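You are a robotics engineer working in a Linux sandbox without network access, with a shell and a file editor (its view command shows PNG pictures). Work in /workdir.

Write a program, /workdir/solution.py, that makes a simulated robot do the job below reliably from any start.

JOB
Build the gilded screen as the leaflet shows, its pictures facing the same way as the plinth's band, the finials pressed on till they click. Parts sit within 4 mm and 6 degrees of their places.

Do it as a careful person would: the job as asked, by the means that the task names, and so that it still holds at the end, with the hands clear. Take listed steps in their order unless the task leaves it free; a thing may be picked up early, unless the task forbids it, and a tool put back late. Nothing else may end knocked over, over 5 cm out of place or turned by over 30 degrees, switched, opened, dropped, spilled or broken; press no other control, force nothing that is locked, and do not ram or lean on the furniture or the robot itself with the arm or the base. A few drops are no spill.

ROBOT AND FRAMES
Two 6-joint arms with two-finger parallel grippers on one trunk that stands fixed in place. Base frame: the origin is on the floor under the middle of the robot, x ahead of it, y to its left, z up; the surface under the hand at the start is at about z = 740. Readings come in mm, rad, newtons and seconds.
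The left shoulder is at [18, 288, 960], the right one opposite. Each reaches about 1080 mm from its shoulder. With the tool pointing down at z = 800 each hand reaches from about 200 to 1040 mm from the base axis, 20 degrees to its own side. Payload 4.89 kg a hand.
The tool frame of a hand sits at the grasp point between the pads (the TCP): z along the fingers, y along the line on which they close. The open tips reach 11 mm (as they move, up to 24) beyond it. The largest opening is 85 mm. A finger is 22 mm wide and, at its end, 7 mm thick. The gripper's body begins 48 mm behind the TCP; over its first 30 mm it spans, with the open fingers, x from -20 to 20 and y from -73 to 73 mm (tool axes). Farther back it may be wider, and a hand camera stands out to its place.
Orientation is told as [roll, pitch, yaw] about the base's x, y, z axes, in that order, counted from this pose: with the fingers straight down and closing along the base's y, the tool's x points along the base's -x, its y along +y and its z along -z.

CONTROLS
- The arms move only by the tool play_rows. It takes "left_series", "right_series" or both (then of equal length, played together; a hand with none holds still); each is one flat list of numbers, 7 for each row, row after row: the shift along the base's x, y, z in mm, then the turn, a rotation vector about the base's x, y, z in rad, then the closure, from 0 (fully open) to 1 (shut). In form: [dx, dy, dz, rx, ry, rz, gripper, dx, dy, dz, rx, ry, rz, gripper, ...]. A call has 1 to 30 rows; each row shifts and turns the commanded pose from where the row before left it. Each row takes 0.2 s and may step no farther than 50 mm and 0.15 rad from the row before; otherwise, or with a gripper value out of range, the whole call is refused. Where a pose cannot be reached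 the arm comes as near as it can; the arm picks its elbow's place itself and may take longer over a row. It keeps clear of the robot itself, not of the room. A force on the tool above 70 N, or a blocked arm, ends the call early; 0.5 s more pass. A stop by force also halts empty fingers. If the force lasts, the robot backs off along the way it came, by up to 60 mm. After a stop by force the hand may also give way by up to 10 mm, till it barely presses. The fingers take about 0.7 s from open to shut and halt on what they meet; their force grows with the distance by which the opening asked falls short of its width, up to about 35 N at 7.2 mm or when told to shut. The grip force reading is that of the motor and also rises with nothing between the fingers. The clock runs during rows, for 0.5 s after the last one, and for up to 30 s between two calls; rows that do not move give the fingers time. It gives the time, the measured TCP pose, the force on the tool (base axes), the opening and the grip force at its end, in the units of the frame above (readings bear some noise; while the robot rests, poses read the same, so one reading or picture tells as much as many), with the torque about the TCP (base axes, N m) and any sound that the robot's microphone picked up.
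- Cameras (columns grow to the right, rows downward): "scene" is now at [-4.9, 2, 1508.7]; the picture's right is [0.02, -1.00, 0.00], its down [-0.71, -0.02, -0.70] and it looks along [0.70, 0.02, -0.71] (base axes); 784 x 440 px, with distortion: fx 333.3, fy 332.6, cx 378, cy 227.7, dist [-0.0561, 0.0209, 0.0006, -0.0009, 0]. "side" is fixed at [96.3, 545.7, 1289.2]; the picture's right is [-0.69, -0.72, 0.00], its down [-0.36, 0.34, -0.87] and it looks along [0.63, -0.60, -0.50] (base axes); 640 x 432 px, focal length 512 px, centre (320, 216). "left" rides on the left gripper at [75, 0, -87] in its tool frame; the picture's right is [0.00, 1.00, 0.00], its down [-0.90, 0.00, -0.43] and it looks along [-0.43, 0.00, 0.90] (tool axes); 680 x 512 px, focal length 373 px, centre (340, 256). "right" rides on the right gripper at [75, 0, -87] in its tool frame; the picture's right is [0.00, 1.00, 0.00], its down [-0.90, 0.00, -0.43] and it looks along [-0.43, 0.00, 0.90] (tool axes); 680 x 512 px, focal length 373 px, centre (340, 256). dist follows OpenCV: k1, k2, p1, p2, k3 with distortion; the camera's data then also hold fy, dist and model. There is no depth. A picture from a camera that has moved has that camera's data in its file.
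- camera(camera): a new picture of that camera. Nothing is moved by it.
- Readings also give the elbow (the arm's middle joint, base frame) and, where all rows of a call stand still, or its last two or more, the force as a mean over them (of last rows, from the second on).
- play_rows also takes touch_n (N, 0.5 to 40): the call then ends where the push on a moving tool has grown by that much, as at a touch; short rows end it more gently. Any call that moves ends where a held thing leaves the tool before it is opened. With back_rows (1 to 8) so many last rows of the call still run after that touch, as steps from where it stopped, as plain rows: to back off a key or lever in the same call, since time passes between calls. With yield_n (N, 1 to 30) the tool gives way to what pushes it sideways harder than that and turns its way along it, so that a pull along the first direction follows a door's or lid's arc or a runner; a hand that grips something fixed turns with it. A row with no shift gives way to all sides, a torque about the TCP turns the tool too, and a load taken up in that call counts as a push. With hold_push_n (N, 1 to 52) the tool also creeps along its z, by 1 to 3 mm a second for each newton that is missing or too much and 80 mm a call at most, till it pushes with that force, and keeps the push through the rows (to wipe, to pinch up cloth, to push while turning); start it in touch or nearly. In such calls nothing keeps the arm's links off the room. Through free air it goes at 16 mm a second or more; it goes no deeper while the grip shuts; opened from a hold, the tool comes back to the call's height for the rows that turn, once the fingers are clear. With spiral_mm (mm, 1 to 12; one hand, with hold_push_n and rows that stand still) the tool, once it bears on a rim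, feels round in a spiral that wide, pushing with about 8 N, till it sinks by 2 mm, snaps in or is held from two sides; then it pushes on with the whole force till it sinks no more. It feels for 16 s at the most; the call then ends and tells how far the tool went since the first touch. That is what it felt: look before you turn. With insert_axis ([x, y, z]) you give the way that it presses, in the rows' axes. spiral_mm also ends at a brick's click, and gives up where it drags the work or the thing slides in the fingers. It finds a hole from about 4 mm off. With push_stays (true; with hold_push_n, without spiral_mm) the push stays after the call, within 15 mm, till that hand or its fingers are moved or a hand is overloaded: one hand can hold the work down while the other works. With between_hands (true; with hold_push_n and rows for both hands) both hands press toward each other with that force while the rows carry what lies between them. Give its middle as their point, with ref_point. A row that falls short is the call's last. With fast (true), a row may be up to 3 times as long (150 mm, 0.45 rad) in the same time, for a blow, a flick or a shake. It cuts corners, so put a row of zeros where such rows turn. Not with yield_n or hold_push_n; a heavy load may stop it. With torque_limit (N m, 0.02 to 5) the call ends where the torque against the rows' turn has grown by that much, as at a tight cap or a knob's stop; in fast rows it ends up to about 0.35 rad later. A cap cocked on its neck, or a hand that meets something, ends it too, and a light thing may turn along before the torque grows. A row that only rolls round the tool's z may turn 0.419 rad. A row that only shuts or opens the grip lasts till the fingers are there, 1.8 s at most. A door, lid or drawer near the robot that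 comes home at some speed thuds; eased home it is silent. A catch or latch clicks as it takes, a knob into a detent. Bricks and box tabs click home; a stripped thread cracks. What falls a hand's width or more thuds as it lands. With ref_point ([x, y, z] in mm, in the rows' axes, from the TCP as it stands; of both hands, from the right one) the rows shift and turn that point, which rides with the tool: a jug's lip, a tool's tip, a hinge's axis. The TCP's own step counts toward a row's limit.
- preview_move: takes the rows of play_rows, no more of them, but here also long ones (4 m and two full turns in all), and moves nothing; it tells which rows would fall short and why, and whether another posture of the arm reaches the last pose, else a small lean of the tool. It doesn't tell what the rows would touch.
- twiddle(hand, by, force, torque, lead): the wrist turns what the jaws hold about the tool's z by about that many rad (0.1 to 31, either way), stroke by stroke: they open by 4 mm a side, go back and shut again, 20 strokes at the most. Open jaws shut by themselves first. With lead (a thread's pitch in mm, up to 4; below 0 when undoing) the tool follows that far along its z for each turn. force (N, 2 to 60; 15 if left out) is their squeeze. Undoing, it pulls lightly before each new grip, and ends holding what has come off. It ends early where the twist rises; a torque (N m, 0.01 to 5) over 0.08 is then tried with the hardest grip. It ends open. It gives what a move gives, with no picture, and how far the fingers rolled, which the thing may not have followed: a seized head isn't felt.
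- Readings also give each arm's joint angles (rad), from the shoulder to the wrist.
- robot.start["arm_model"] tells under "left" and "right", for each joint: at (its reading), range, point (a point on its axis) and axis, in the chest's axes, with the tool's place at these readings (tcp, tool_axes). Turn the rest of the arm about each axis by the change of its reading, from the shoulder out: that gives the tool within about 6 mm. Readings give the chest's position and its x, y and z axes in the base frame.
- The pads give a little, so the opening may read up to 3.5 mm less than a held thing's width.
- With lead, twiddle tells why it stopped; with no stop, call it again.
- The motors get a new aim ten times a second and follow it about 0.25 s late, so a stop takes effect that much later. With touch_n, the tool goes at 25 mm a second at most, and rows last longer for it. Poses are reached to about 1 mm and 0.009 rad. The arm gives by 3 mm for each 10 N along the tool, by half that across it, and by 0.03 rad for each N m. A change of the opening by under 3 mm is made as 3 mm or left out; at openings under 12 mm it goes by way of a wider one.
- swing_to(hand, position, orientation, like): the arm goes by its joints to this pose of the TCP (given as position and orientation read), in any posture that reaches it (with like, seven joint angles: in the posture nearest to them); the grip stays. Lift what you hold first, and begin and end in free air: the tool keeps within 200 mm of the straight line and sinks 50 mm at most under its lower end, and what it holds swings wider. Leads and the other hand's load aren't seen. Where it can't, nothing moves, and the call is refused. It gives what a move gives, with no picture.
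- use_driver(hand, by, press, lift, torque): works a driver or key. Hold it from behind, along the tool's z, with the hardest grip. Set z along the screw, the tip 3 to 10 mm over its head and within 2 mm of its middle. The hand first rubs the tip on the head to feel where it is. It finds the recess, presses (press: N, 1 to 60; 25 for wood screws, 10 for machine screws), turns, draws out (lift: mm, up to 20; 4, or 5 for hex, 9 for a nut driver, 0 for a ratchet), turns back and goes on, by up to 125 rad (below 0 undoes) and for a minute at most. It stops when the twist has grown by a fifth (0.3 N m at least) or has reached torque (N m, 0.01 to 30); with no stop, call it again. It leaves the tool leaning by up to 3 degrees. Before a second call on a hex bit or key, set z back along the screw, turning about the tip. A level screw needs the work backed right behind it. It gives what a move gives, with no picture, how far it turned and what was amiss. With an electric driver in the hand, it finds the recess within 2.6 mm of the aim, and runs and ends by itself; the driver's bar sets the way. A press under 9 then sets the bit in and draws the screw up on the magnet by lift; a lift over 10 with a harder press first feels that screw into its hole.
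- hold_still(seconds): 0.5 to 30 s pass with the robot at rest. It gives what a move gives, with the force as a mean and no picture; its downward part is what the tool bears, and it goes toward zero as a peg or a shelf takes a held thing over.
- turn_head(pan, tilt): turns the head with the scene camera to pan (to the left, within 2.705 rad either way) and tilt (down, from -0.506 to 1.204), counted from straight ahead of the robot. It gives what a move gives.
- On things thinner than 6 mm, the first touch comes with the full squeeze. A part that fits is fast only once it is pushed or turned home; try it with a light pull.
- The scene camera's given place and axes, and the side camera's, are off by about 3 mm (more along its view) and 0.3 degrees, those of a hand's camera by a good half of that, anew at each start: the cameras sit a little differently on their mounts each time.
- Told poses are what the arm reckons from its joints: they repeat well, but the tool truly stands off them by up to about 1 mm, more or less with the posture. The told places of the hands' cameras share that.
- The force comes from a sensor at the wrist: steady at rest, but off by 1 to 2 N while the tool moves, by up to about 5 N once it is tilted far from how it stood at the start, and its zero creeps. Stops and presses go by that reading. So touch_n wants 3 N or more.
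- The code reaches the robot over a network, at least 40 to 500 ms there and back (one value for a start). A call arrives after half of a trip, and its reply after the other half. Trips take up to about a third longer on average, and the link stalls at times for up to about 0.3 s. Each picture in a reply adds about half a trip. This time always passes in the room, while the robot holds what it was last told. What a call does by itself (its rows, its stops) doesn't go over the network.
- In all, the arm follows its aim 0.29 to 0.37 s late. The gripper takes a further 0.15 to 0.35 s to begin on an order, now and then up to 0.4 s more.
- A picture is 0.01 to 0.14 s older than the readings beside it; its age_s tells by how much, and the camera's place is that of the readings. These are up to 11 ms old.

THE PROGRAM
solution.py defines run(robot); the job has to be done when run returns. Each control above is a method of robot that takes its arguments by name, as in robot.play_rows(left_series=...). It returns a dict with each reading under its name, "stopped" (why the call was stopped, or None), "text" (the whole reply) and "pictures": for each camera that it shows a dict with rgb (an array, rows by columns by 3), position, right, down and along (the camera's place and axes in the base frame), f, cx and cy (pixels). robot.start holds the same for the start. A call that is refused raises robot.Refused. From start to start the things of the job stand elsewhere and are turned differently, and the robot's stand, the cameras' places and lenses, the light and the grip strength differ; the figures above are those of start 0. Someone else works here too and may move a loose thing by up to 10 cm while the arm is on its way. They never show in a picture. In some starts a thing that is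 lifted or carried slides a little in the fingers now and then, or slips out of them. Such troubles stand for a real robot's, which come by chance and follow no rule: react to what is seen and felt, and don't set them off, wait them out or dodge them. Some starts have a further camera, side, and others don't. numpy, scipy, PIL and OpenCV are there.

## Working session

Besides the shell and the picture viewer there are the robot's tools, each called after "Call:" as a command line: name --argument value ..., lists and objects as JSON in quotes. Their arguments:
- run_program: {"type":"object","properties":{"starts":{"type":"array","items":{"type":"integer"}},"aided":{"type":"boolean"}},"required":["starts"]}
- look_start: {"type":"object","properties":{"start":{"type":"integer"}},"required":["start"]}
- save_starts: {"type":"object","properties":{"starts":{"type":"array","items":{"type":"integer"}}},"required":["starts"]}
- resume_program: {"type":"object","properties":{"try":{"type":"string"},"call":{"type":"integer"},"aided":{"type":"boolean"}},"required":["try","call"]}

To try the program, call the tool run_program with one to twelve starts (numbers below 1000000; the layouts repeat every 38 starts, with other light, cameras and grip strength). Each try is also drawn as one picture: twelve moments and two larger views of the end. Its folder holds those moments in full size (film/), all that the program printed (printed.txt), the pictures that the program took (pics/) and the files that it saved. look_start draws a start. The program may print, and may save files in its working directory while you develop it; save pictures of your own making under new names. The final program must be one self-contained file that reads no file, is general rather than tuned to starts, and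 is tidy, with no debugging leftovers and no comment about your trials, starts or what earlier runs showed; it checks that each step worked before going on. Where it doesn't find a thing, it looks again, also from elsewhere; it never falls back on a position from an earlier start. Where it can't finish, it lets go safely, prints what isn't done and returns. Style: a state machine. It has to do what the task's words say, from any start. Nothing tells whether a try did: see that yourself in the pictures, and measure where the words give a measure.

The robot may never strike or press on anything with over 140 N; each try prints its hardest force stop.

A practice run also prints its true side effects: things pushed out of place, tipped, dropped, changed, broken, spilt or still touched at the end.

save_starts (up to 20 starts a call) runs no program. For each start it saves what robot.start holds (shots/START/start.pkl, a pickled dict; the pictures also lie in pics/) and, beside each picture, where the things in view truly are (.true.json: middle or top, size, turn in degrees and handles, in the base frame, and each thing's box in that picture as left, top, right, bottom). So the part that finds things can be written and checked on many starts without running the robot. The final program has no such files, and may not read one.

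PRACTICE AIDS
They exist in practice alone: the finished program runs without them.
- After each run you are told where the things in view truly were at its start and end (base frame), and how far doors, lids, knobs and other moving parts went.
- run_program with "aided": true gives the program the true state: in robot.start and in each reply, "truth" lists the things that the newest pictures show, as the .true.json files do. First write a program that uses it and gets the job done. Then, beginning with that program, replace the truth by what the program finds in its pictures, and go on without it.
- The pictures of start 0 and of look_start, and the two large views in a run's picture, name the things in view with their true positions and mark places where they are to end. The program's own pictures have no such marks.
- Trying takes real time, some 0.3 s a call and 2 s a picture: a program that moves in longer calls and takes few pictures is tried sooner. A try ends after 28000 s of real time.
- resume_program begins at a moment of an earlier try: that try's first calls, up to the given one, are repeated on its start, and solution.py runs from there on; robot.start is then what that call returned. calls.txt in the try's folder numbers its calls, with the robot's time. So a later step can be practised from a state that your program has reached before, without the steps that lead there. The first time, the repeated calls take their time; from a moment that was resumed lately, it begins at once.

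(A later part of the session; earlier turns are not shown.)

```bash
cd /workdir && ls && wc -l src/*.py && cat src/a_head.py src/b_geom.py src/c_shape.py
```

```text
build.py
cal005.npy
dev.py
dv.py
lg.sh
lib0.py
mont.py
pics
pl005.npy
rp.py
runs
shots
solution.py
solution_x.py
src
start0
t1.py
t10.py
t11.py
t12.py
t13.py
t14.py
t15.py
t16.py
t17.py
t18.py
t19.py
t2.py
t20.py
t21.py
t22.py
t23.py
t24.py
t25.py
t3.py
t4.py
t5.py
t6.py
t7.py
t8.py
t9.py
v
x1.py
   14 src/a_head.py
  141 src/b_geom.py
   93 src/c_shape.py
  105 src/d_arm.py
  215 src/d_parts.py
  227 src/e_view.py
  205 src/f_hand.py
  274 src/g_scene.py
  108 src/h_plan.py
  275 src/j_job.py
   87 src/z_dev.py
 1744 total
"""Builds the gilded screen: posts, green panels, rails, pictures, beam, finials, crest.

Every part is found by fitting its outline to pictures of the hand cameras, is measured again
in the fingers before it is set in, and is looked at once more when it has been let go.
Lengths are in mm and angles in rad; a pose is a 4 x 4 matrix in the robot's base frame.
"""
import copy
import enum
import itertools

import cv2
import numpy as np
from scipy.spatial.transform import Rotation


# ------------------------------------------------------------------ poses and boxes

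X, Y, Z = np.eye(3)
QUARTER = np.pi / 2


def pose(position=(0, 0, 0), turn=(0, 0, 0)):
    """A pose from a position and a rotation vector or matrix."""
    turn = np.asarray(turn, float)
    result = np.eye(4)
    result[:3, :3] = turn if turn.ndim == 2 else cv2.Rodrigues(turn)[0]
    result[:3, 3] = position
    return result


def spin(axis, angle):
    return pose(turn=np.asarray(axis, float) * angle)


def inverse(frame):
    return np.linalg.inv(frame)


def apply(frame, points):
    return np.asarray(points, float) @ frame[:3, :3].T + frame[:3, 3]


def shifted(frame, shift):
    """The pose moved along the base's axes."""
    return pose(shift) @ frame


def turn_between(start, end):
    """The rotation vector, in the base's axes, that leads from one pose to another."""
    return Rotation.from_matrix(end[:3, :3] @ start[:3, :3].T).as_rotvec()


def unit(vector):
    return vector / (np.linalg.norm(vector, axis=-1, keepdims=True) + 1e-12)


def norm(vector):
    return float(np.linalg.norm(vector))


def box(x, y, z, frame=None):
    """A box, as its pose and half sizes, from its ranges along the axes of a frame."""
    ranges = np.array([x, y, z], float)
    middle = pose(ranges.mean(1))
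    return (middle if frame is None else frame @ middle), np.abs(ranges[:, 1] - ranges[:, 0]) / 2


def placed(frame, boxes):
    return [(frame @ middle, half) for middle, half in boxes]


def corners(boxes):
    signs = np.array(list(itertools.product((-1, 1), repeat=3)))
    return np.vstack([apply(middle, signs * half) for middle, half in boxes])


def in_boxes(points, boxes):
    """The points in the frame of each box (3 x boxes x points), and the half sizes."""
    frames, half = map(np.array, zip(*boxes))
    local = frames[:, :3, :3].swapaxes(1, 2) @ (points.T - frames[:, :3, 3:])
    return np.ascontiguousarray(local.swapaxes(0, 1)), half.T[..., None]


def distance_to(points, boxes):
    """How far each point is from the nearest box; below 0 inside."""
    if not boxes:
        return np.full(len(points), np.inf)
    local, half = in_boxes(points, boxes)
    beyond = np.abs(local) - half
    return (np.linalg.norm(np.maximum(beyond, 0), axis=0) + np.minimum(beyond.max(0), 0)).min(0)


def hidden(eye, points, boxes, shrink=0.15):
    """Which of the points the boxes hide from the eye."""
    if not boxes or not len(points):
        return np.zeros(len(points), bool)
    local, half = in_boxes(np.vstack([eye, points]), boxes)
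    pace = 1 / (local[..., 1:] - local[..., :1] + 1e-9)
    middle, depth = -local[..., :1] * pace, (half - shrink) * np.abs(pace)
    enter, leave = (middle - depth).max(0), (middle + depth).min(0)
    return (np.maximum(enter, 0) < np.minimum(leave, 1)).any(0)


def in_sight(eye, point, radius, boxes):
    """Those boxes that may hide something within radius of a point."""
    if not boxes:
        return []
    local, half = in_boxes(np.linspace(eye, point, int(norm(point - eye) / 20) + 2), boxes)
    near = (np.abs(local) - half).max(0).min(1) < radius + 10
    return [solid for solid, keep in zip(boxes, near) if keep]


def gaps(movers, obstacles):
    """How far each moving box is at least from the nearest obstacle; below 0 where they overlap."""
    (first, half), (second, other) = (map(np.array, zip(*boxes)) for boxes in (movers, obstacles))
    turn = first[:, None, :3, :3].swapaxes(2, 3) @ second[:, :3, :3]
    apart = (second[:, :3, 3] - first[:, None, :3, 3]) @ first[:, :3, :3]
    half, other = np.broadcast_arrays(half[:, None], other)
    result = np.full(apart.shape[:2], -np.inf)
    for beyond in (np.abs(apart) - half - np.einsum('abij,abj->abi', np.abs(turn), other),
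                   np.abs(np.einsum('abi,abij->abj', apart, turn)) - other
                   - np.einsum('abi,abij->abj', half, np.abs(turn))):
        result = np.maximum(result, np.linalg.norm(np.maximum(beyond, 0), axis=2)
                            + np.minimum(beyond.max(2), 0))
    near = result < 25
    axes = unit(np.cross(np.eye(3)[:, None], turn[near].swapaxes(1, 2)[:, None]).reshape(-1, 9, 3))
    beyond = (np.abs(axes @ apart[near][..., None]) - np.abs(axes) @ half[near][..., None]
              - np.abs(axes @ turn[near]) @ other[near][..., None])[..., 0]
    beyond[np.linalg.norm(axes, axis=2) < 0.5] = -np.inf
    result[near] = np.maximum(result[near], beyond.max(1, initial=-np.inf))
    return result.min(1)


def facing(position, along, across):
    """The pose whose z points along one direction, with its y as near as can be to another."""
    side = unit(np.cross(across, along))
    return pose(position, np.stack([side, np.cross(along, side), along], 1))


def heading(angle):
    return np.array([np.cos(angle), np.sin(angle), 0.0])


def angle_between(first, second):
    return float(np.arccos(np.clip(first @ second, -1, 1)))


def lattice(*ranges):
    """All shifts made of steps along some directions; each range is (direction, extent, step)."""
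    shifts = np.zeros((1, 3))
    for direction, extent, step in ranges:
        steps = np.arange(-round(extent / step), round(extent / step) + 1) * step
        shifts = (shifts[:, None] + steps[None, :, None] * direction).reshape(-1, 3)
    return shifts


# ------------------------------------------------------------------ shapes

def line(start, end, step=2.5):
    """Points along a straight edge, each with its direction."""
    start, end = np.array(start, float), np.array(end, float)
    count = max(2, round(norm(end - start) / step))
    share = (np.arange(count) + 0.5)[:, None] / count
    return np.hstack([start + share * (end - start), np.tile(unit(end - start), (count, 1))])


def circle(radius, frame, count=20):
    angle = (np.arange(count) + 0.5) * 2 * np.pi / count
    outward = np.stack([np.cos(angle), np.sin(angle), 0 * angle], 1)
    return np.hstack([apply(frame, radius * outward), np.cross(Z, outward) @ frame[:3, :3].T])


def box_edges(solid, step=2.5):
    middle, half = solid
    edges = []
    for axis in range(3):
        for signs in itertools.product((-1, 1), repeat=2):
            start, end = (apply(middle, np.insert(signs, axis, side) * half) for side in (-1, 1))
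            edges.append(line(start, end, min(max(step, half[axis] / 12), 6)))
    return np.vstack(edges)


class Lathe:
    """A body of revolution about the z axis of a frame; its profile lists (z, radius)."""

    def __init__(self, profile, frame=np.eye(4), count=24):
        self.frame = frame
        profile = np.array(profile, float)
        run = unit(np.diff(profile, axis=0))
        normals = np.stack([-run[:, 1], run[:, 0]], 1)
        self.flanks = np.array([
            [*(a + (b - a) * (i + 0.5) / parts), *normal]
            for a, b, normal in zip(profile, profile[1:], normals) if abs(normal[1]) > 0.1
            for parts in [max(1, round(norm(b - a) / 1.5))] for i in range(parts)])
        self.rings = np.vstack([circle(r, pose((0, 0, z)), count) for z, r in profile[1:-1]])
        self.before, self.after = np.repeat(normals[:-1], count, 0), np.repeat(normals[1:], count, 0)

    def outline(self, eye):
        """The silhouette and the creases that an eye sees."""
        eye = apply(inverse(self.frame), eye)
        z, radius, axial, radial = self.flanks.T
        cosine = (radius - axial / radial * (eye[2] - z)) / (np.hypot(*eye[:2]) + 1e-9)
        edges = []
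        for side in (-1, 1):
            angle = np.arctan2(eye[1], eye[0]) + side * np.arccos(np.clip(cosine, -1, 1))
            cos, sin = np.cos(angle), np.sin(angle)
            edges.append(np.stack([radius * cos, radius * sin, z, -axial * cos, -axial * sin, radial],
                                  1)[np.abs(cosine) < 0.98])
        sight = eye - self.rings[:, :3]
        sight = np.stack([sight[:, 2], (sight * np.cross(self.rings[:, 3:], Z)).sum(1)], 1)
        first, second = (sight * self.before).sum(1) > 0, (sight * self.after).sum(1) > 0
        sharp = (self.before * self.after).sum(1) < 0.3
        edges = np.vstack(edges + [self.rings[(first != second) | (sharp & first)]])
        return np.hstack([apply(self.frame, edges[:, :3]), edges[:, 3:] @ self.frame[:3, :3].T])


class Shape:
    """A part made of boxes and turned bodies, with marks: further lines on its faces."""

    def __init__(self, boxes=(), lathes=(), marks=(), cores=(), hull=()):
        self.lathes = lathes
        self.cores = list(boxes) + list(cores)
        self.hull = list(hull) or list(boxes)
        self.edges = np.vstack([self.true_edges(solid, list(boxes)) for solid in boxes]
                               + list(marks) + [np.zeros((0, 6))])
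        self.reach = max((norm(middle[:3, 3]) + norm(half) for middle, half in self.hull), default=0)

    @staticmethod
    def true_edges(solid, boxes):
        """The edges of one box that remain edges when all boxes are joined."""
        edges = box_edges(solid)
        first = np.roll(np.abs(edges[:, 3:]), 1, 1) * 0.05
        second = np.roll(first, 1, 1)
        filled = sum((distance_to(edges[:, :3] + a * first + b * second, boxes) < 0).astype(int)
                     for a in (-1, 1) for b in (-1, 1))
        return edges[filled % 2 == 1]

    def within(self, boxes):
        """The same shape, partly hidden by boxes that go with it."""
        shape = copy.copy(self)
        shape.cores = self.cores + boxes
        return shape

    def outline(self, eye, every=1):
        """Points and directions of the edges that an eye in the part's frame sees."""
        edges = np.vstack([self.edges] + [lathe.outline(eye) for lathe in self.lathes])[::every]
        return edges[~hidden(eye, edges[:, :3], self.cores)]
```

```bash
cd /workdir && cat src/d_arm.py src/d_parts.py
```

```text
# ------------------------------------------------------------------ the robot's build

WIDEST = 85.0
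CAMERA = np.array([75.0, 0.0, -87.0])


def finger_tip(opening):
    """How far the finger tips reach beyond the TCP."""
    return np.sqrt(57.15 ** 2 - (opening / 2 - 6) ** 2) - 33


def finger_boxes(opening):
    """The fingers and their linkage, in the tool's frame."""
    pad, tip, outer = opening / 2, finger_tip(opening), 63 + opening / 8
    boxes = [box((-20, 20), (-outer, outer), (-90, -48))]
    for side in (-1, 1):
        boxes += [box((-11, 11), side * np.array([pad, pad + 7.5]), (tip - 38, tip)),
                  box((-8, 8), side * np.array([pad + 7, pad + 14]), (tip - 38, tip - 6)),
                  box((-17, 17), side * np.array([pad, pad + 32]), (tip - 55, tip - 36)),
                  box((-20, 20), side * np.array([pad, (pad + 36 + outer) / 2]), (-60, tip - 54))]
    return boxes


HAND_BOXES = [box((-38, 38), (-38, 38), (-200, -97)), box((-56, 30), (-17, 17), (-128, -84)),
              box((30, 104), (-19, 19), (-135, -81))]


def pad_marks(opening):
    """The lines on the finger pads by which a hand's camera is calibrated."""
    pad, tip = opening / 2 + 0.4, finger_tip(opening)
    marks = []
    for side in (-1, 1):
        marks += [line((x, side * (pad + y), tip - 35.5), (x, side * (pad + y), tip - 5), 1.5)
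                  for x, y in ((-10.9, 0), (11, 1.3), (11, 6.6))]
        marks += [line((-6, side * pad, tip), (6, side * pad, tip), 1.5),
                  line((-9, side * pad, tip - 37.5), (9, side * pad, tip - 37.5), 2),
                  line((11, side * (pad + 1.8), tip - 37.5), (11, side * (pad + 6.1), tip - 37.5), 0.7)]
    return Shape(marks=marks)


def link(start, end, across, radius):
    """A box round one link of an arm."""
    frame = facing((start + end) / 2, unit(end - start), across)
    return frame, np.array([radius, radius, norm(end - start) / 2 + radius])


class Arm:
    """Where the links of one arm stand for a pose of its tool, with the elbow up."""

    UPPER, FORE, WRIST, HAND, OFFSET = 425.0, 392.0, 100.0, 242.0, 134.0

    def __init__(self, base):
        self.base = base
        self.offset = -np.sign(base[1]) * self.OFFSET

    def wrist(self, position, along):
        """The wrist's centre, the axis of the elbow, and the tool's x when it is not twisted."""
        centre = position - self.HAND * along
        x, y, _ = centre - self.base
        across = heading(np.arctan2(y, x) - np.arcsin(self.offset / max(np.hypot(x, y), 150)) + QUARTER)
        return centre, across, unit(np.cross(across, along))

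    def twist(self, tool):
        _, _, zero = self.wrist(tool[:3, 3], tool[:3, 2])
        return np.arctan2(-zero @ tool[:3, 1], zero @ tool[:3, 0])

    def spare(self, tool):
        """About how many mm the pose lies inside what the arm reaches in this posture."""
        centre, across, zero = self.wrist(tool[:3, 3], tool[:3, 2])
        reach = norm(centre + self.WRIST * zero - self.base - self.offset * across)
        return min(self.UPPER + self.FORE - 6 - reach, reach - 260, centre[0] - 240,
                   300 * (2.98 - abs(self.twist(tool))), 600 * (0.92 - abs(across @ tool[:3, 2])),
                   300 * (0.3 - tool[2, 2]))

    def boxes(self, tool):
        centre, across, zero = self.wrist(tool[:3, 3], tool[:3, 2])
        knuckle = centre + self.WRIST * zero
        end = knuckle - self.offset * across
        reach, ahead = norm(end - self.base), unit(end - self.base)
        foot = min((self.UPPER ** 2 - self.FORE ** 2 + reach ** 2) / (2 * reach), self.UPPER)
        elbow = self.base + foot * ahead + np.sqrt(self.UPPER ** 2 - foot ** 2) * np.cross(ahead, across)
        inward = self.offset * across
        return [link(centre, centre + 30 * tool[:3, 2], zero, 44), link(centre, knuckle, across, 44),
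                link(knuckle, end, zero, 44), link(elbow, end, across, 48),
                link(self.base + inward, elbow + inward, across, 62)]

    def path(self, start, goal, step, turn=0.13):
        """Poses on a straight line, turning the way that keeps the wrist within its range."""
        swing = unit(np.cross(start[:3, 2], goal[:3, 2])) * angle_between(start[:3, 2], goal[:3, 2])
        first, last = self.twist(start), self.twist(goal)
        count = 1 + int(norm(goal[:3, 3] - start[:3, 3]) / step)
        while True:
            poses = [start]
            for share in np.arange(1, count + 1) / count:
                position = start[:3, 3] + share * (goal[:3, 3] - start[:3, 3])
                along = pose(turn=share * swing)[:3, :3] @ start[:3, 2]
                zero = self.wrist(position, along)[2]
                poses.append(facing(position, along, np.cross(along, zero))
                             @ spin(Z, first + share * (last - first)))
            most = max(norm(turn_between(a, b)) for a, b in zip(poses, poses[1:]))
            if most <= turn or count > 150:
                return poses[1:]
            count = int(count * most / turn) + 1


# ------------------------------------------------------------------ the kit

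# The jig's frame lies in the middle of the plinth's top; the band faces its -x.
PITCH = 82.0
POST_YS = PITCH * np.array([-1.5, -0.5, 0.5, 1.5])
BAY_YS = PITCH * np.array([-1.0, 0.0, 1.0])
BOARD_TOP, TABLE_TOP = -30.0, -42.0


def frame_marks(corner, first, second, step=2.0):
    """The four sides of a rectangle."""
    corners = np.array(corner, float) + np.array([0 * first, first, first + second, second, 0 * first])
    return np.vstack([line(a, b, step) for a, b in zip(corners, corners[1:])])


def spots(middle, *ranges):
    return np.array(middle, float) + lattice(*ranges)


PLINTH = Shape([box((-50, 50), (-150, 150), (BOARD_TOP, 0))],
               marks=[frame_marks((-8.6, y - 6.1, 0), 17.2 * X, 12.2 * Y, 1.2) for y in POST_YS]
               + [frame_marks((-50, -140, -20), 280 * Y, 16 * Z, 8)],
               cores=[box((x - 12, x + 12), (y - 19, y + 19), (BOARD_TOP, BOARD_TOP + 6))
                      for x in (-48, 48) for y in (-141, 141)])
BOARD = box((-168, 130), (-395, 400), (TABLE_TOP, BOARD_TOP))
TABLE = box((-600, 900), (-1200, 1200), (TABLE_TOP - 100, TABLE_TOP))
LEAFLET = Shape(marks=[frame_marks((0, -210, 0), 420 * Y, 297 * Z, 8)],
                hull=[box((-12, 110), (-228, 228), (-30, 315))])


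class Grasp:
    """A pose of the tool in a part's frame, with the part's width there and a cost."""

    def __init__(self, tool, width, cost):
        self.tool, self.width, self.cost = tool, width, cost


def pinch(closing, width, anchors, bites, cost=0.0):
    """Grasps that close along one axis of a part, coming from all round that axis.

    Each anchor is (point, cost); each bite is (how far the tips reach past the point, how far
    the point lies beside the pads' middle, cost).
    """
    first = -Z if abs(closing[2]) < 0.5 else X
    grasps = []
    for angle, side, (point, far), (depth, aside, poor) in itertools.product(
            np.arange(24) * np.pi / 12, (1, -1), anchors, bites):
        tool = facing(point, apply(spin(closing, angle), first), side * closing)
        grasps.append(Grasp(tool @ pose((aside, 0, depth - finger_tip(width))), width, cost + far + poor))
    return grasps


class Rest:
    """A way in which a part stands or lies, with a point of it that then shows a telling paint."""

    def __init__(self, turn, height, paint, key, holder=(), fallen=False):
        self.frame = shifted(turn, -apply(turn, key))
        self.key_height = height - self.frame[2, 3]
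        self.paint, self.holder, self.fallen = paint, list(holder), fallen


class Kind:
    """One sort of part, in the frame that it has in the finished screen.

    paints:  (paint, points, normal) of its faces
    rests:   the ways in which it can stand or lie, the usual one first
    twins:   the turns that leave it looking the same
    stroke:  how far above its seat it first meets what takes it
    sinks:   how far it may slide down its grooves by itself where the hand can't follow
    """

    def __init__(self, name, count, shape, paints, rests, grasps, twins, stroke, sinks=0):
        self.name, self.count, self.shape, self.paints = name, count, shape, paints
        self.rests, self.grasps, self.twins = rests, grasps, twins
        self.stroke, self.sinks = stroke, sinks
        self.centre = shape.hull[0][0][:3, 3]
        self.radius = norm(shape.hull[0][1])

    def levers(self, frame, axes):
        """How far the part reaches out from each of three axes through its centre."""
        arms = (corners(self.shape.hull) - self.centre) @ frame[:3, :3].T
        return np.array([np.linalg.norm(np.cross(arms, axis), axis=1).max() for axis in axes[:3, :3].T])

    def sigma(self, frame, level, upright):
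        """Bounds on shifts and turns for a part whose ends are unsure by so many mm."""
        turns = np.array([upright, upright, level]) / self.levers(frame, UPRIGHT)
        return np.array([level, level, upright, *np.minimum(turns, 0.15)])


UPRIGHT, HALF_TURN = np.eye(4), spin(Z, np.pi)
ON_BACK, ON_FACE, ON_SIDE = spin(Y, QUARTER), spin(Y, -QUARTER), spin(X, QUARTER)
LOW_BITES = [(0, 0), (4, 0.5), (-4, 0.5)]


def bites(*depths):
    """Bites of these depths, the first being the best, in the pads' middle or beside it."""
    return [(depth, aside, 0.4 * rank + cost) for rank, depth in enumerate(depths)
            for aside, cost in LOW_BITES]


def post():
    flanges = [box(side * np.array(x), (-11, 11), z) for side in (-1, 1)
               for x, z in (((4.7, 11), (0, 124)), ((7, 11), (124, 130)))]
    shape = Shape(flanges + [box((-4.7, 4.7), (-6, 6), (0, 130)), box((-8, 8), (-5.5, 5.5), (-20, 0))],
                  [Lathe([(130, 0), (130, 4), (156, 4), (160, 2.2), (160, 0)], count=10)],
                  [line((x, y, 6), (x, y, 125), 4) for x in (-11, 11) for y in (-6.25, 6.25)],
                  hull=[box((-11, 11), (-11, 11), (0, 130)), box((-4, 4), (-4, 4), (130, 160)),
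                        box((-8, 8), (-5.5, 5.5), (-20, 0))])
    paints = [('gilt', spots((0, 0, 146), (Z, 8, 4)), None)]
    paints += [('gilt', spots((11 * side, 0, 70), (Z, 45, 15)), side * X) for side in (-1, 1)]
    anchors = [((0, 0, z), cost) for z, cost in ((116, 0), (100, 1), (65, 2), (30, 3))]
    return Kind('post', 4, shape, paints,
                [Rest(UPRIGHT, 26, 'gilt', (-11, 0, 45), [box((-17, 17), (-28, 28), (-26, 0))]),
                 *(Rest(turn, 11, 'gilt', (0, 0, 146), fallen=True) for turn in (ON_BACK, ON_SIDE))],
                pinch(X, 22, anchors, bites(20, 9)) + pinch(Y, 22, anchors, bites(20, 9), 1.0),
                [UPRIGHT, HALF_TURN], stroke=20)


def panel(name, count, paint, height, stroke, sinks, stripes=()):
    shape = Shape([box((-4, 4), (-34, 34), (0, height))],
                  marks=[line((-4, y, 2), (-4, y, height - 2), 3) for y in (-32, 32)]
                  + [line((-4, -30, z), (-4, 30, z), 4) for z in stripes])
    face = np.vstack([spots((-4, y, height / 2 + 4), (Z, height / 2 - 12, 4)) for y in (-27, 27)])
    top = [((0, y, height), abs(y) / 5) for y in (0, -6, 6)]
    grasps = (pinch(X, 8, top, [(20, 0, 0), (13, 0, 0.3), (10, 0, 0.8)])
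              + pinch(X, 8, [((0, -22, height / 2), 0), ((0, 22, height / 2), 0), ((0, 0, 8), 0)],
                      [(10, 0, 0)], 2.0)
              + pinch(Y, 68, [((0, 0, z), 0) for z in (12, height / 2, height - 12)],
                      [(12, 0, 0), (2.8, 0, 1.0)], 2.0))
    key = (-4, 24, height - 13)
    return Kind(name, count, shape, [(paint, face, -X), ('pale', face * (-1, 1, 1), X)],
                [Rest(UPRIGHT, 4, paint, key, [box((-12, 12), (-42.5, 42.5), (-4, 12))]),
                 Rest(ON_BACK, 4, paint, key, fallen=True),
                 Rest(ON_FACE, 4, 'pale', (4, 0, height / 2), fallen=True)],
                grasps, [UPRIGHT], stroke, sinks)


def rail():
    shape = Shape([box((-9, 9), (-28, 28), (0, 16)), box((-4, 4), (-34, 34), (0, 16))],
                  marks=[circle(2, pose((x, y, 8), QUARTER * Y), 4) for x in (-9, 9)
                         for y in np.arange(-3, 4) * 7.5])
    along = [((0, y, 8), abs(y) / 8) for y in (0, -17, 17)]
    flip = pose((0, 0, 16), np.pi * X)
    return Kind('rail', 3, shape, [('shiny', spots((0, 0, 8), (Y, 20, 10)), None)],
                [Rest(turn, height, 'shiny', (0, 0, 8))
                 for turn, height in ((UPRIGHT, 0), (ON_BACK, 9), (spin(X, 0.33), 8.5))],
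                pinch(X, 18, along, bites(5.5, 2.5)) + pinch(Z, 16, along, bites(6.5, 3), 0.5)
                + pinch(Y, 68, along[:1], bites(5.5, 2.5), 1.5),
                [UPRIGHT, HALF_TURN, flip, flip @ HALF_TURN], stroke=90, sinks=22)


def beam():
    marks = [circle(4.55, pose((0, y, 18)), 14) for y in POST_YS]
    marks.append(frame_marks((-4.3, -12.25, 18), 8.6 * X, 24.5 * Y, 1.5))
    along = [((0, y, 9), abs(y) / 15) for y in (0, -15, 15, -40, 40, -70, 70)]
    return Kind('beam', 1, Shape([box((-14, 14), (-145, 145), (0, 18))], marks=marks),
                [('dark', spots((0, 0, 9) + 9 * side * Z, (X, 9, 9), (Y, 120, 30)), side * Z) for side in (-1, 1)],
                [Rest(UPRIGHT, 0, 'dark', (0, 22, 18)), Rest(ON_BACK, 14, 'gilt', (-14, 0, 9), fallen=True)],
                pinch(X, 28, along, bites(6.5, 3.5)) + pinch(Z, 18, along, bites(11, 4), 0.5),
                [UPRIGHT, HALF_TURN], stroke=30)


def finial():
    profile = [(0, 0), (0, 9), (12, 9), (15, 10.1), (18.5, 10.4), (21.5, 10.1), (26, 7.7), (30, 4.7), (35, 0)]
    shape = Shape(lathes=[Lathe(profile)],
                  hull=[box((-9.5, 9.5), (-9.5, 9.5), (0, 27)), box((-4, 4), (-4, 4), (27, 35))])
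    round_bites = [(8.7, 0, 0), (14, 0, 0.1), (6, 0, 0.8)] + [
        (depth, side * aside, cost) for depth, aside, cost in ((7, 2.5, 0.3), (6.2, 5, 0.7)) for side in (-1, 1)]
    grasps = [grasp for angle in np.arange(12) * np.pi / 12
              for grasp in pinch(heading(angle), 20.8, [((0, 0, 18), 0)], round_bites)]
    grasps += pinch(Z, 35, [((0, 0, 17.5), 0)], [(8, 0, 0)], 2.0)
    return Kind('finial', 4, shape, [('gilt', spots((0, 0, 15), (Z, 9, 3)), None)],
                [Rest(spin(Y, 1.484), 9, 'gilt', (0, 0, 15)), Rest(UPRIGHT, 0, 'gilt', (0, 0, 15))],
                grasps, [spin(Z, angle) for angle in np.arange(24) * np.pi / 12], stroke=12)


def crest():
    shape = Shape([box((-4, 4), (-20, 20), (0, 8)), box((-3.75, 3.75), (-11.75, 11.75), (-13, 0))],
                  [Lathe([(-4, 0), (-4, 25), (4, 25), (4, 0)], pose((0, 0, 28.5), QUARTER * Y), 48)],
                  hull=[box((-4, 4), (-25, 25), (0, 53.5)), box((-3.75, 3.75), (-11.75, 11.75), (-13, 0))])
    rim = circle(23, pose((0, 0, 28.5), QUARTER * Y), 8)[:, :3]
    disc = [((0, 0, 28.5), 0)]
    return Kind('crest', 1, shape, [('gilt', rim, None)],
                [Rest(UPRIGHT, 17, 'gilt', (0, 0, 51), [box((-12, 12), (-21, 21), (-17, 0))]),
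                 Rest(ON_BACK, 4, 'gilt', (0, 0, 51), fallen=True)],
                pinch(X, 8, disc, [(-3, 0, 0), (-12, 0, 1)]) + pinch(Y, 50, disc, [(2.8, 0, 0), (10, 0, 0)], 2.0),
                [UPRIGHT, HALF_TURN], stroke=13)


POST, RAIL, BEAM, FINIAL, CREST = post(), rail(), beam(), finial(), crest()
GREEN = panel('green panel', 3, 'green', 40, stroke=130, sinks=40, stripes=(34, 36.5))
LILY, OLIVE, STAR = (panel(name, 1, paint, 73, stroke=74, sinks=0) for name, paint in (
    ('lily panel', 'red'), ('olive panel', 'gilt'), ('star panel', 'blue')))
KINDS = [POST, GREEN, LILY, STAR, OLIVE, CREST, BEAM, RAIL, FINIAL]


class Slot:
    """A place in the screen; its anchors are the slots of the parts that take this one."""

    def __init__(self, kind, y, z, anchors=()):
        self.kind, self.seat, self.anchors = kind, pose((0, y, z)), anchors
        self.joint = np.array([0, y, z + kind.stroke + corners(kind.shape.hull)[:, 2].min()])
        self.filled = False


def leaflet_steps():
    """The slots, step by step as the leaflet shows them."""
    posts = [Slot(POST, y, 0) for y in POST_YS]
    top = Slot(BEAM, 0, 130, posts)
    greens, rails, pictures = ([Slot(kind, y, z, posts[i:i + 2]) for i, (y, kind) in enumerate(zip(BAY_YS, kinds))]
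                               for z, kinds in ((0, [GREEN] * 3), (40, [RAIL] * 3), (56, [STAR, OLIVE, LILY])))
    finials = [Slot(FINIAL, y, 148, [anchor]) for y, anchor in zip(POST_YS, posts)]
    return [posts, greens, rails, pictures, [top], finials, [Slot(CREST, 0, 148, [top])]]
```

```bash
cd /workdir && cat src/e_view.py src/f_hand.py
```

```text
# ------------------------------------------------------------------ pictures

BINS = 12
SPREADS = (0, 1, 2, 3, 5)
NEUTRAL = (0.08, 0.08, 4.8)

# Each paint by its gold, red and light, counted from those of the bare board.
PAINTS = {
    'gilt': lambda gold, red, light: (gold > 0.16) & (red > -0.12) & (red < 0.45),
    'pale': lambda gold, red, light: (gold > 0.05) & (red > -0.12) & (red < 0.11),
    'shiny': lambda gold, red, light: ((gold > 0.16) | (gold > 0.04) & (light > 0.2)) & (abs(red) < 0.3),
    'dark': lambda gold, red, light: (gold < -0.05) & (gold > -0.3) & (red > -0.06) & (light < 0.2),
    'green': lambda gold, red, light: (gold > 0.15) & (red < -0.15),
    'red': lambda gold, red, light: (gold < -0.15) & (red > 0.45),
    'blue': lambda gold, red, light: (gold < -0.17) & (red < 0.02)}


def sample(image, pixels):
    """Reads an image between its pixels; the last axis of pixels holds column and row."""
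    flat = pixels.reshape(-1, 2).astype(np.float32) - 0.5
    rows = len(flat) // 1024 + 1
    grid = np.resize(flat, (rows, 1024, 2))
    values = cv2.remap(image, grid, None, cv2.INTER_LINEAR, borderMode=cv2.BORDER_REPLICATE)
    return values.reshape(rows * 1024, -1)[:len(flat)].reshape(pixels.shape[:-1] + image.shape[2:])


class View:
    """One picture with its camera's pose and the boxes that stand in its way."""

    def __init__(self, picture, correction=np.eye(4), fingers=(), blockers=(), neutral=NEUTRAL):
        axes = np.stack([picture[name] for name in ('right', 'down', 'along')], 1)
        self.told = pose(picture['position'], Rotation.from_matrix(axes).as_matrix())
        self.camera = self.told @ correction
        self.focal = np.float32([picture['f'], picture.get('fy', picture['f'])])
        self.centre = np.float32([picture['cx'], picture['cy']])
        self.distortion = picture.get('dist')
        self.blockers = list(blockers)
        self.rgb = picture['rgb']
        self.size = np.array(self.rgb.shape[1::-1])
        rgb = self.rgb.astype(np.float32)
        self.light = np.log(cv2.GaussianBlur(rgb.mean(2), (0, 0), 0.7) + 25)
        red, green, blue = cv2.split(np.log(cv2.GaussianBlur(rgb, (0, 0), 1.0) + 10))
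        self.tint = cv2.merge([green - blue - 0.9 * (red - green), red - green, self.light])
        self.colour = self.tint * np.float32([1.2, 1.2, 1.0])
        self.neutral = neutral
        self.strengths = {}
        self.fingers = self.depths(fingers)

    def depths(self, boxes):
        """For every second pixel: how deep in the picture the nearest of the boxes lies."""
        grid = np.stack(np.meshgrid(*(np.arange(1, size + 1, 2) for size in self.size)), -1)
        rays = np.dstack([(grid - self.centre) / self.focal, np.ones(grid.shape[:2])]).astype(np.float32)
        depth = np.full(grid.shape[:2], np.inf)
        for middle, half in boxes:
            camera = (inverse(middle) @ self.camera).astype(np.float32)
            ray = rays @ camera[:3, :3].T + 1e-9
            low, high = (-half - camera[:3, 3]) / ray, (half - camera[:3, 3]) / ray
            enter, leave = np.minimum(low, high).max(2), np.maximum(low, high).min(2)
            depth = np.where((0 < enter) & (enter < leave), np.minimum(depth, enter + 0.3), depth)
        return depth

    @property
    def eye(self):
        return self.camera[:3, 3]

    def lens(self, right, down, along):
        """The column and row at which a point appears, from its place in the camera's frame."""
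        scale = 1 / np.maximum(along, 1)
        if self.distortion is not None:
            square = np.minimum((right ** 2 + down ** 2) * scale ** 2, 4)
            scale = scale * (1 + self.distortion[0] * square + self.distortion[1] * square ** 2)
        return right * scale * self.focal[0] + self.centre[0], down * scale * self.focal[1] + self.centre[1]

    def pixels(self, points):
        return np.stack(self.lens(*points.T), 1)

    def project(self, points):
        return self.pixels(apply(inverse(self.camera), points))

    def inside(self, pixels, border=4):
        return ((pixels > border) & (pixels < self.size - border)).all(-1)

    def sees(self, points, blockers=()):
        local = apply(inverse(self.camera), points)
        pixels = self.pixels(local)
        seen = (local[:, 2] > 20) & self.inside(pixels)
        columns, rows = pixels[seen].astype(int).T
        seen[seen] = local[seen, 2] < self.fingers[rows // 2, columns // 2]
        seen[seen] = ~hidden(self.eye, points[seen], self.blockers + list(blockers))
        return seen

    def shows(self, paint, points):
        """Which of the points appear in this paint."""
        return PAINTS[paint](*(sample(self.tint, self.project(points)) - self.neutral).T)

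    def outline(self, shape, frame, blockers=(), every=1):
        """The visible edge points of a part, in its own frame, and their normals in the picture."""
        edges = shape.outline(apply(inverse(frame), self.eye), every)
        edges = edges[self.sees(apply(frame, edges[:, :3]), blockers)]
        points = apply(frame, edges[:, :3])
        run = self.project(points + edges[:, 3:] @ frame[:3, :3].T) - self.project(points)
        length = np.linalg.norm(run, axis=1)
        keep = length * np.linalg.norm(points - self.eye, axis=1) > 0.2 * self.focal[0]
        return edges[keep, :3], (run[:, ::-1] * (1, -1))[keep] / length[keep, None]

    def strength(self, spread):
        """For each direction and pixel: how clearly an edge lies within spread pixels (0 to 1)."""
        if spread not in self.strengths:
            dx = cv2.Sobel(self.colour, cv2.CV_32F, 1, 0, scale=1 / 8)
            dy = cv2.Sobel(self.colour, cv2.CV_32F, 0, 1, scale=1 / 8)
            xx, xy, yy = (cv2.GaussianBlur(v.sum(2), (0, 0), 0.6) for v in (dx * dx, dx * dy, dy * dy))
            maps = []
            for angle in np.arange(BINS) * np.pi / BINS:
                cos, sin = np.float32(np.cos(angle)), np.float32(np.sin(angle))
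                across = np.maximum(cos * cos * xx + 2 * cos * sin * xy + sin * sin * yy, 0)
                edge = np.maximum(np.sqrt(across) - 1.5 * np.sqrt(np.abs(xx + yy - across)), 0) ** 2
                edge = edge / (edge + 0.035 ** 2)
                if spread:
                    edge = cv2.GaussianBlur(cv2.dilate(edge, np.ones((2 * spread + 1,) * 2)),
                                            (0, 0), 0.6 * spread)
                maps.append(np.pad(edge[1:-1, 1:-1], 1))
            self.strengths[spread] = np.stack(maps)
        return self.strengths[spread]

    def score(self, points, normals, shifts, spread):
        """For each shift of some edge points: how many of them lie within spread mm of an edge."""
        if not len(points):
            return np.zeros(len(shifts))
        local = np.float32(apply(inverse(self.camera), points).T)
        pixels = spread * self.focal[0] / local[2].mean()
        strength = self.strength(min(SPREADS, key=lambda size: abs(size - pixels)))
        bins = np.round(np.arctan2(normals[:, 1], normals[:, 0]) * BINS / np.pi).astype(np.int32) % BINS
        seen = self.lens(*(local[:, None] + np.float32(shifts @ self.camera[:3, :3]).T[..., None]))
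        width, height = self.size.tolist()
        columns, rows = (np.clip(place, 0, size - 1).astype(np.int32) for place, size in zip(seen, (width, height)))
        return strength.take((bins * height + rows) * width + columns).sum(1)

    def nearest_edges(self, pixels, normals, reach):
        """Along each normal: the offset to the likeliest edge, and how clear it is (0 to 1)."""
        offsets = np.arange(-reach - 1.5, reach + 1.6, 0.5)
        spots = pixels[:, None] + offsets[None, :, None] * normals[:, None]
        along = (normals[:, ::-1] * (1, -1))[:, None]
        profile = sum(sample(self.colour, spots + side * along) for side in (-1, 0, 1)) / 3
        slope = np.linalg.norm(profile[:, 4:] - profile[:, :-4], axis=2) / 2
        left, middle, right = slope[:, :-2], slope[:, 1:-1], slope[:, 2:]
        offsets = offsets[3:-3]
        clear = middle ** 2 / (middle ** 2 + 0.03 ** 2) * ((middle >= left) & (middle > right))
        best = (clear * np.exp(-0.5 * (offsets / reach) ** 2)).argmax(1)
        rows = np.arange(len(best))
        bend = np.minimum((left - 2 * middle + right)[rows, best], -1e-6)
        fine = np.clip(0.25 * (left - right)[rows, best] / bend, -0.25, 0.25)
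        return offsets[best] + fine, clear[rows, best]


def nudge(change):
    """A small pose from a shift and a rotation vector."""
    return pose(change[:3], change[3:])


def adjust(terms, sigma, reaches):
    """Least squares on edges, near zero by sigma.

    Each term is (view, shape, blockers, relative), where relative(unknowns) is the pose of the
    shape in the frame of the view's camera. Returns the unknowns and each term's matched and
    expected number of edge points.
    """
    sigma = np.asarray(sigma, float)
    unknowns = np.zeros(len(sigma))
    for reach in reaches:
        rows, misses, weights, matches = [], [], [], []
        for view, shape, blockers, relative in terms:
            frame = relative(unknowns)
            points, normals = view.outline(shape, view.camera @ frame, blockers)
            if not len(points):
                matches.append((0.0, 0))
                continue
            pixels = view.pixels(apply(frame, points))
            miss, clear = view.nearest_edges(pixels, normals, reach)
            moved = [view.pixels(apply(relative(unknowns + step), points))
                     for step in np.diag(sigma * 1e-3)]
            rows.append(((np.array(moved) - pixels) * normals).sum(2).T * 1e3)
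            misses.append(miss)
            weights.append(clear)
            matches.append((float((clear * np.exp(-0.5 * (miss / 0.8) ** 2)).sum()), len(points)))
        if rows:
            rows, misses, weights = np.vstack(rows), np.concatenate(misses), np.concatenate(weights)
            step = np.zeros(len(sigma))
            for _ in range(4):
                robust = weights / (1 + ((misses - rows @ step) / (0.4 * reach)) ** 2) ** 2 * 2 / reach
                normal = (rows.T * robust) @ rows + np.eye(len(sigma))
                step = np.linalg.solve(normal, (rows.T * robust) @ misses - unknowns / sigma)
            unknowns = unknowns + step * sigma
    return unknowns, np.array(matches)


def refine(shape, frame, views, sigma, blockers=(), axes=np.eye(4), centre=(0, 0, 0),
           reaches=(3, 3, 2, 2, 1.5, 1.5)):
    """Fits a part's pose to pictures; returns the pose and the share of its edges that match.

    sigma bounds the shifts along and turns about the given axes (the base's by default).
    """
    pivot = pose(apply(frame, centre), axes[:3, :3])
    rest = inverse(pivot) @ frame
    terms = [(view, shape, in_sight(view.eye, pivot[:3, 3], shape.reach, blockers),
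              lambda change, seen=inverse(view.camera) @ pivot: seen @ nudge(change) @ rest)
             for view in views]
    change, matches = adjust(terms, sigma, reaches)
    return pivot @ nudge(change) @ rest, matches[:, 0].sum() / (matches[:, 1].sum() + 5)


def scan(shape, frames, shifts, views, spread, blockers=(), most=200, pull=0.0):
    """Tries each pose with each shift; returns (score, pose) of its best shift, best first.

    Each mm of shift costs pull, which settles what the pictures leave open.
    """
    found, traced = [], None
    in_way = [in_sight(view.eye, frames[0][:3, 3], shape.reach, blockers) for view in views]
    for frame in frames:
        if traced is None or np.abs(frame - traced)[:3, :3].max() > 0.17:
            traced, outlines = frame, [view.outline(shape, frame, solids, 1 + len(shape.edges) // most)
                                       for view, solids in zip(views, in_way)]
        total = sum(view.score(apply(frame, points), normals, shifts, spread)
                    for view, (points, normals) in zip(views, outlines))
        total = total / (5 + sum(len(points) for points, _ in outlines)) - pull * np.linalg.norm(shifts, axis=1)
        found.append((total.max(), shifted(frame, shifts[total.argmax()])))
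    return sorted(found, key=lambda entry: -entry[0])


# ------------------------------------------------------------------ moving a hand

# The clearance kept by each box of a hand: palm, fingers, wrist with camera, arm.
MARGINS = np.array([4] + [0.8, 2, 3, 3] * 2 + [4] * 3 + [15] * 5)
# How far from the tool's axis a camera has its target, clear of the fingers.
AIM = 0.25
SIGHTS = np.array([heading(turn) * np.cos(dip) - Z * np.sin(dip)
                   for dip in (0.3, 0.55, 0.75, 0.98, 1.2, 1.45) for turn in np.arange(24) * np.pi / 12])
# The motors' aim moves in whole mm and in turns of this size.
TURN_STEP = np.radians(0.5)


class Trouble(Exception):
    """A step did not go as planned; the job looks again and makes a new plan."""


def back(tool, distance):
    return tool @ pose(-distance * Z)


def raised(frame, height):
    return shifted(frame, height * Z)


def apart(first, second):
    """How far two poses are from each other, with a turn counted as a way."""
    return norm(first[:3, 3] - second[:3, 3]) + 100 * norm(turn_between(first, second))


def on_grid(start, goal):
    """The pose nearest to a goal that whole steps of the motors' aim lead to."""
    turn = np.round(turn_between(start, goal) / TURN_STEP) * TURN_STEP
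    return pose(start[:3, 3] + np.round(goal[:3, 3] - start[:3, 3]), pose(turn=turn)[:3, :3] @ start[:3, :3])


class Link:
    """Calls the robot's controls and keeps its newest readings."""

    def __init__(self, robot):
        self.robot = robot
        self.readings = dict(robot.start)

    def call(self, control, **arguments):
        try:
            reply = getattr(self.robot, control)(**arguments)
        except self.robot.Refused as refusal:
            raise Trouble(f'{control} was refused: {refusal}') from refusal
        self.readings.update(reply)
        return reply


class Hand:
    """One arm with its gripper, its camera and the part that it holds."""

    def __init__(self, side, link):
        self.side, self.link = side, link
        start = link.readings
        self.arm = Arm(np.add(start['arm_model'][side]['point'][0], start['chest position']))
        self.home = facing((470, np.sign(self.arm.base[1]) * 470, 1080), -Z, Y)
        self.asked = WIDEST
        self.correction, self.neutral = np.eye(4), NEUTRAL
        self.part, self.grip = None, None
        self.other = None

    def reading(self, name):
        return np.array(self.link.readings[f'{self.side}_{name}'], float)

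    @property
    def tool(self):
        turn = Rotation.from_euler('xyz', self.reading('orientation')).as_matrix()
        return pose(self.reading('position'), turn * (-1, 1, -1))

    @property
    def opening(self):
        return float(np.clip(self.reading('width'), 0, WIDEST))

    def boxes(self, tool, opening):
        return placed(tool, finger_boxes(opening) + HAND_BOXES) + self.arm.boxes(tool)

    def load(self, tool):
        return placed(tool @ self.grip, self.part.kind.shape.hull) if self.part else []

    def body(self):
        """Boxes round the arm and its load as they stand."""
        return self.boxes(self.tool, self.opening) + self.load(self.tool)

    def room(self, tool, opening, obstacles):
        """About how many mm the hand has to spare at a pose; below 0 where it can't stand."""
        spare = self.arm.spare(tool)
        if spare < 0:
            return spare
        return min(spare / 2, (gaps(self.boxes(tool, opening), obstacles) - MARGINS).min())

    def picture(self):
        return self.link.call('camera', camera=self.side)['pictures'][self.side]

    def look(self):
        blockers = self.other.boxes(self.other.tool, self.other.opening)
        return View(self.picture(), self.correction, placed(self.tool, finger_boxes(self.opening)),
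                    blockers, self.neutral)

    def play(self, poses, **options):
        """Moves through poses, one to a row, and comes to rest; returns the last reply."""
        poses = [self.tool] + poses + (poses[-1:] or [self.tool])
        rows = [[*(b[:3, 3] - a[:3, 3]), *turn_between(a, b), 1 - self.asked / WIDEST]
                for a, b in zip(poses, poses[1:])]
        for batch in np.array_split(rows, 1 + (len(rows) - 1) // 30):
            reply = self.link.call('play_rows', **{f'{self.side}_series': batch.ravel().tolist()}, **options)
            if self.part and self.opening < 4:
                raise Trouble(f'the {self.part.kind.name} slipped out of the {self.side} hand')
            if reply['stopped']:
                break
        return reply

    def move(self, *goals, step=40.0):
        """Goes straight from goal to goal through free air."""
        for goal in goals:
            reply = self.play(self.arm.path(self.tool, on_grid(self.tool, goal), step))
            if reply['stopped'] or apart(self.tool, goal) > 15:
                raise Trouble(f'the {self.side} hand fell short of its goal: {reply["stopped"]}')

    def aim(self, goal, point):
        """Brings a point in the tool's frame to where a goal has it, leaning a little if that helps."""
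        def miss(tool):
            return norm((apply(tool, point) - apply(goal, point))[:2]) + 12 * norm(turn_between(tool, goal))

        for _ in range(3):
            leans = lattice((X, 2 * TURN_STEP, TURN_STEP), (Y, 2 * TURN_STEP, TURN_STEP))
            turned = [pose((0, 0, 0), lean) @ on_grid(self.tool, goal) for lean in leans]
            options = [on_grid(self.tool, shifted(tool, apply(goal, point) - apply(tool, point))) for tool in turned]
            best = min(options, key=miss)
            if miss(self.tool) < miss(best) + 0.1 and abs(self.tool[2, 3] - best[2, 3]) < 1.5:
                break
            self.move(best, step=8)

    def feel(self, goal, force, step=4.0):
        """Goes toward a pose till the push has grown by force; returns how many mm are left."""
        self.play(self.arm.path(self.tool, on_grid(self.tool, goal), step, 0.04), touch_n=force)
        return norm(self.tool[:3, 3] - goal[:3, 3])

    def open_to(self, opening):
        self.asked = float(np.clip(opening, 0, WIDEST))
        self.play([self.tool])

    def route(self, goal, obstacles):
        """The shortest chain of goals that leads to a pose without touching anything, or None."""
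        start, opening, known = self.tool, self.opening, {}

        def room(tool):
            load = self.load(tool)
            return min(self.room(tool, opening, obstacles), gaps(load, obstacles).min() if load else np.inf)

        ends = [(tool, min(room(tool), 2) - 1) for tool in (start, goal)]

        def is_free(first, second):
            key = first.tobytes() + second.tobytes()
            if key not in known:
                known[key] = all(room(tool) >= min([10] + [least + 0.1 * apart(tool, end) for end, least in ends])
                                 for tool in self.arm.path(first, second, 15, 0.07))
            return known[key]

        def escapes(tool):
            return [[]] + [[way(tool, far)] for far in (40, 90, 150, 220) for way in (raised, back)]

        halfway = self.arm.path(start, goal, 20)
        halfway = halfway[len(halfway) // 2]
        middles = [[], [self.home]] + [[pose((x, halfway[1, 3], z), halfway[:3, :3])]
                                       for x, z in ((480, 1000), (480, 1120), (620, 1080))]
        chains = [[start] + out + middle + into + [goal]
                  for out, middle, into in itertools.product(escapes(start), middles, escapes(goal))]
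        for chain in sorted(chains, key=lambda chain: sum(30 + apart(a, b) for a, b in zip(chain, chain[1:]))):
            if all(is_free(a, b) for a, b in zip(chain, chain[1:])):
                return chain[1:]
        return None

    def travel(self, goal, obstacles):
        """Goes to a pose round the obstacles; the other arm makes way where it has to."""
        for hand_in_way in (True, False):
            others = obstacles + self.other.body()
            chain = self.room(goal, self.opening, self.other.body()) > 0 and self.route(goal, others)
            if chain:
                return self.move(*chain)
            if hand_in_way and not self.other.part:
                self.other.move(*self.other.route(self.other.home, obstacles + self.body()) or [])
        raise Trouble(f'no free way for the {self.side} hand')

    def viewpoint(self, target, distance, obstacles, cost, like):
        """The free pose that shows a target best, as (cost, pose), turned much like a given one.

        cost(eye) rates a place of the camera.
        """
        eyes = target - distance * SIGHTS
        prices, best = [cost(eye) for eye in eyes], (np.inf, None)
        for index in np.argsort(prices):
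            if prices[index] >= best[0]:
                break
            level = facing(eyes[index], SIGHTS[index], np.cross(Z, SIGHTS[index]))
            for roll in np.arange(8) * np.pi / 4:
                tool = level @ spin(Z, roll) @ spin(Y, AIM) @ pose(-CAMERA)
                total = prices[index] + 0.1 * abs(self.arm.twist(tool) - self.arm.twist(like))
                if total < best[0] and self.room(tool, WIDEST, obstacles) > 12:
                    best = (total, tool)
        return best
```

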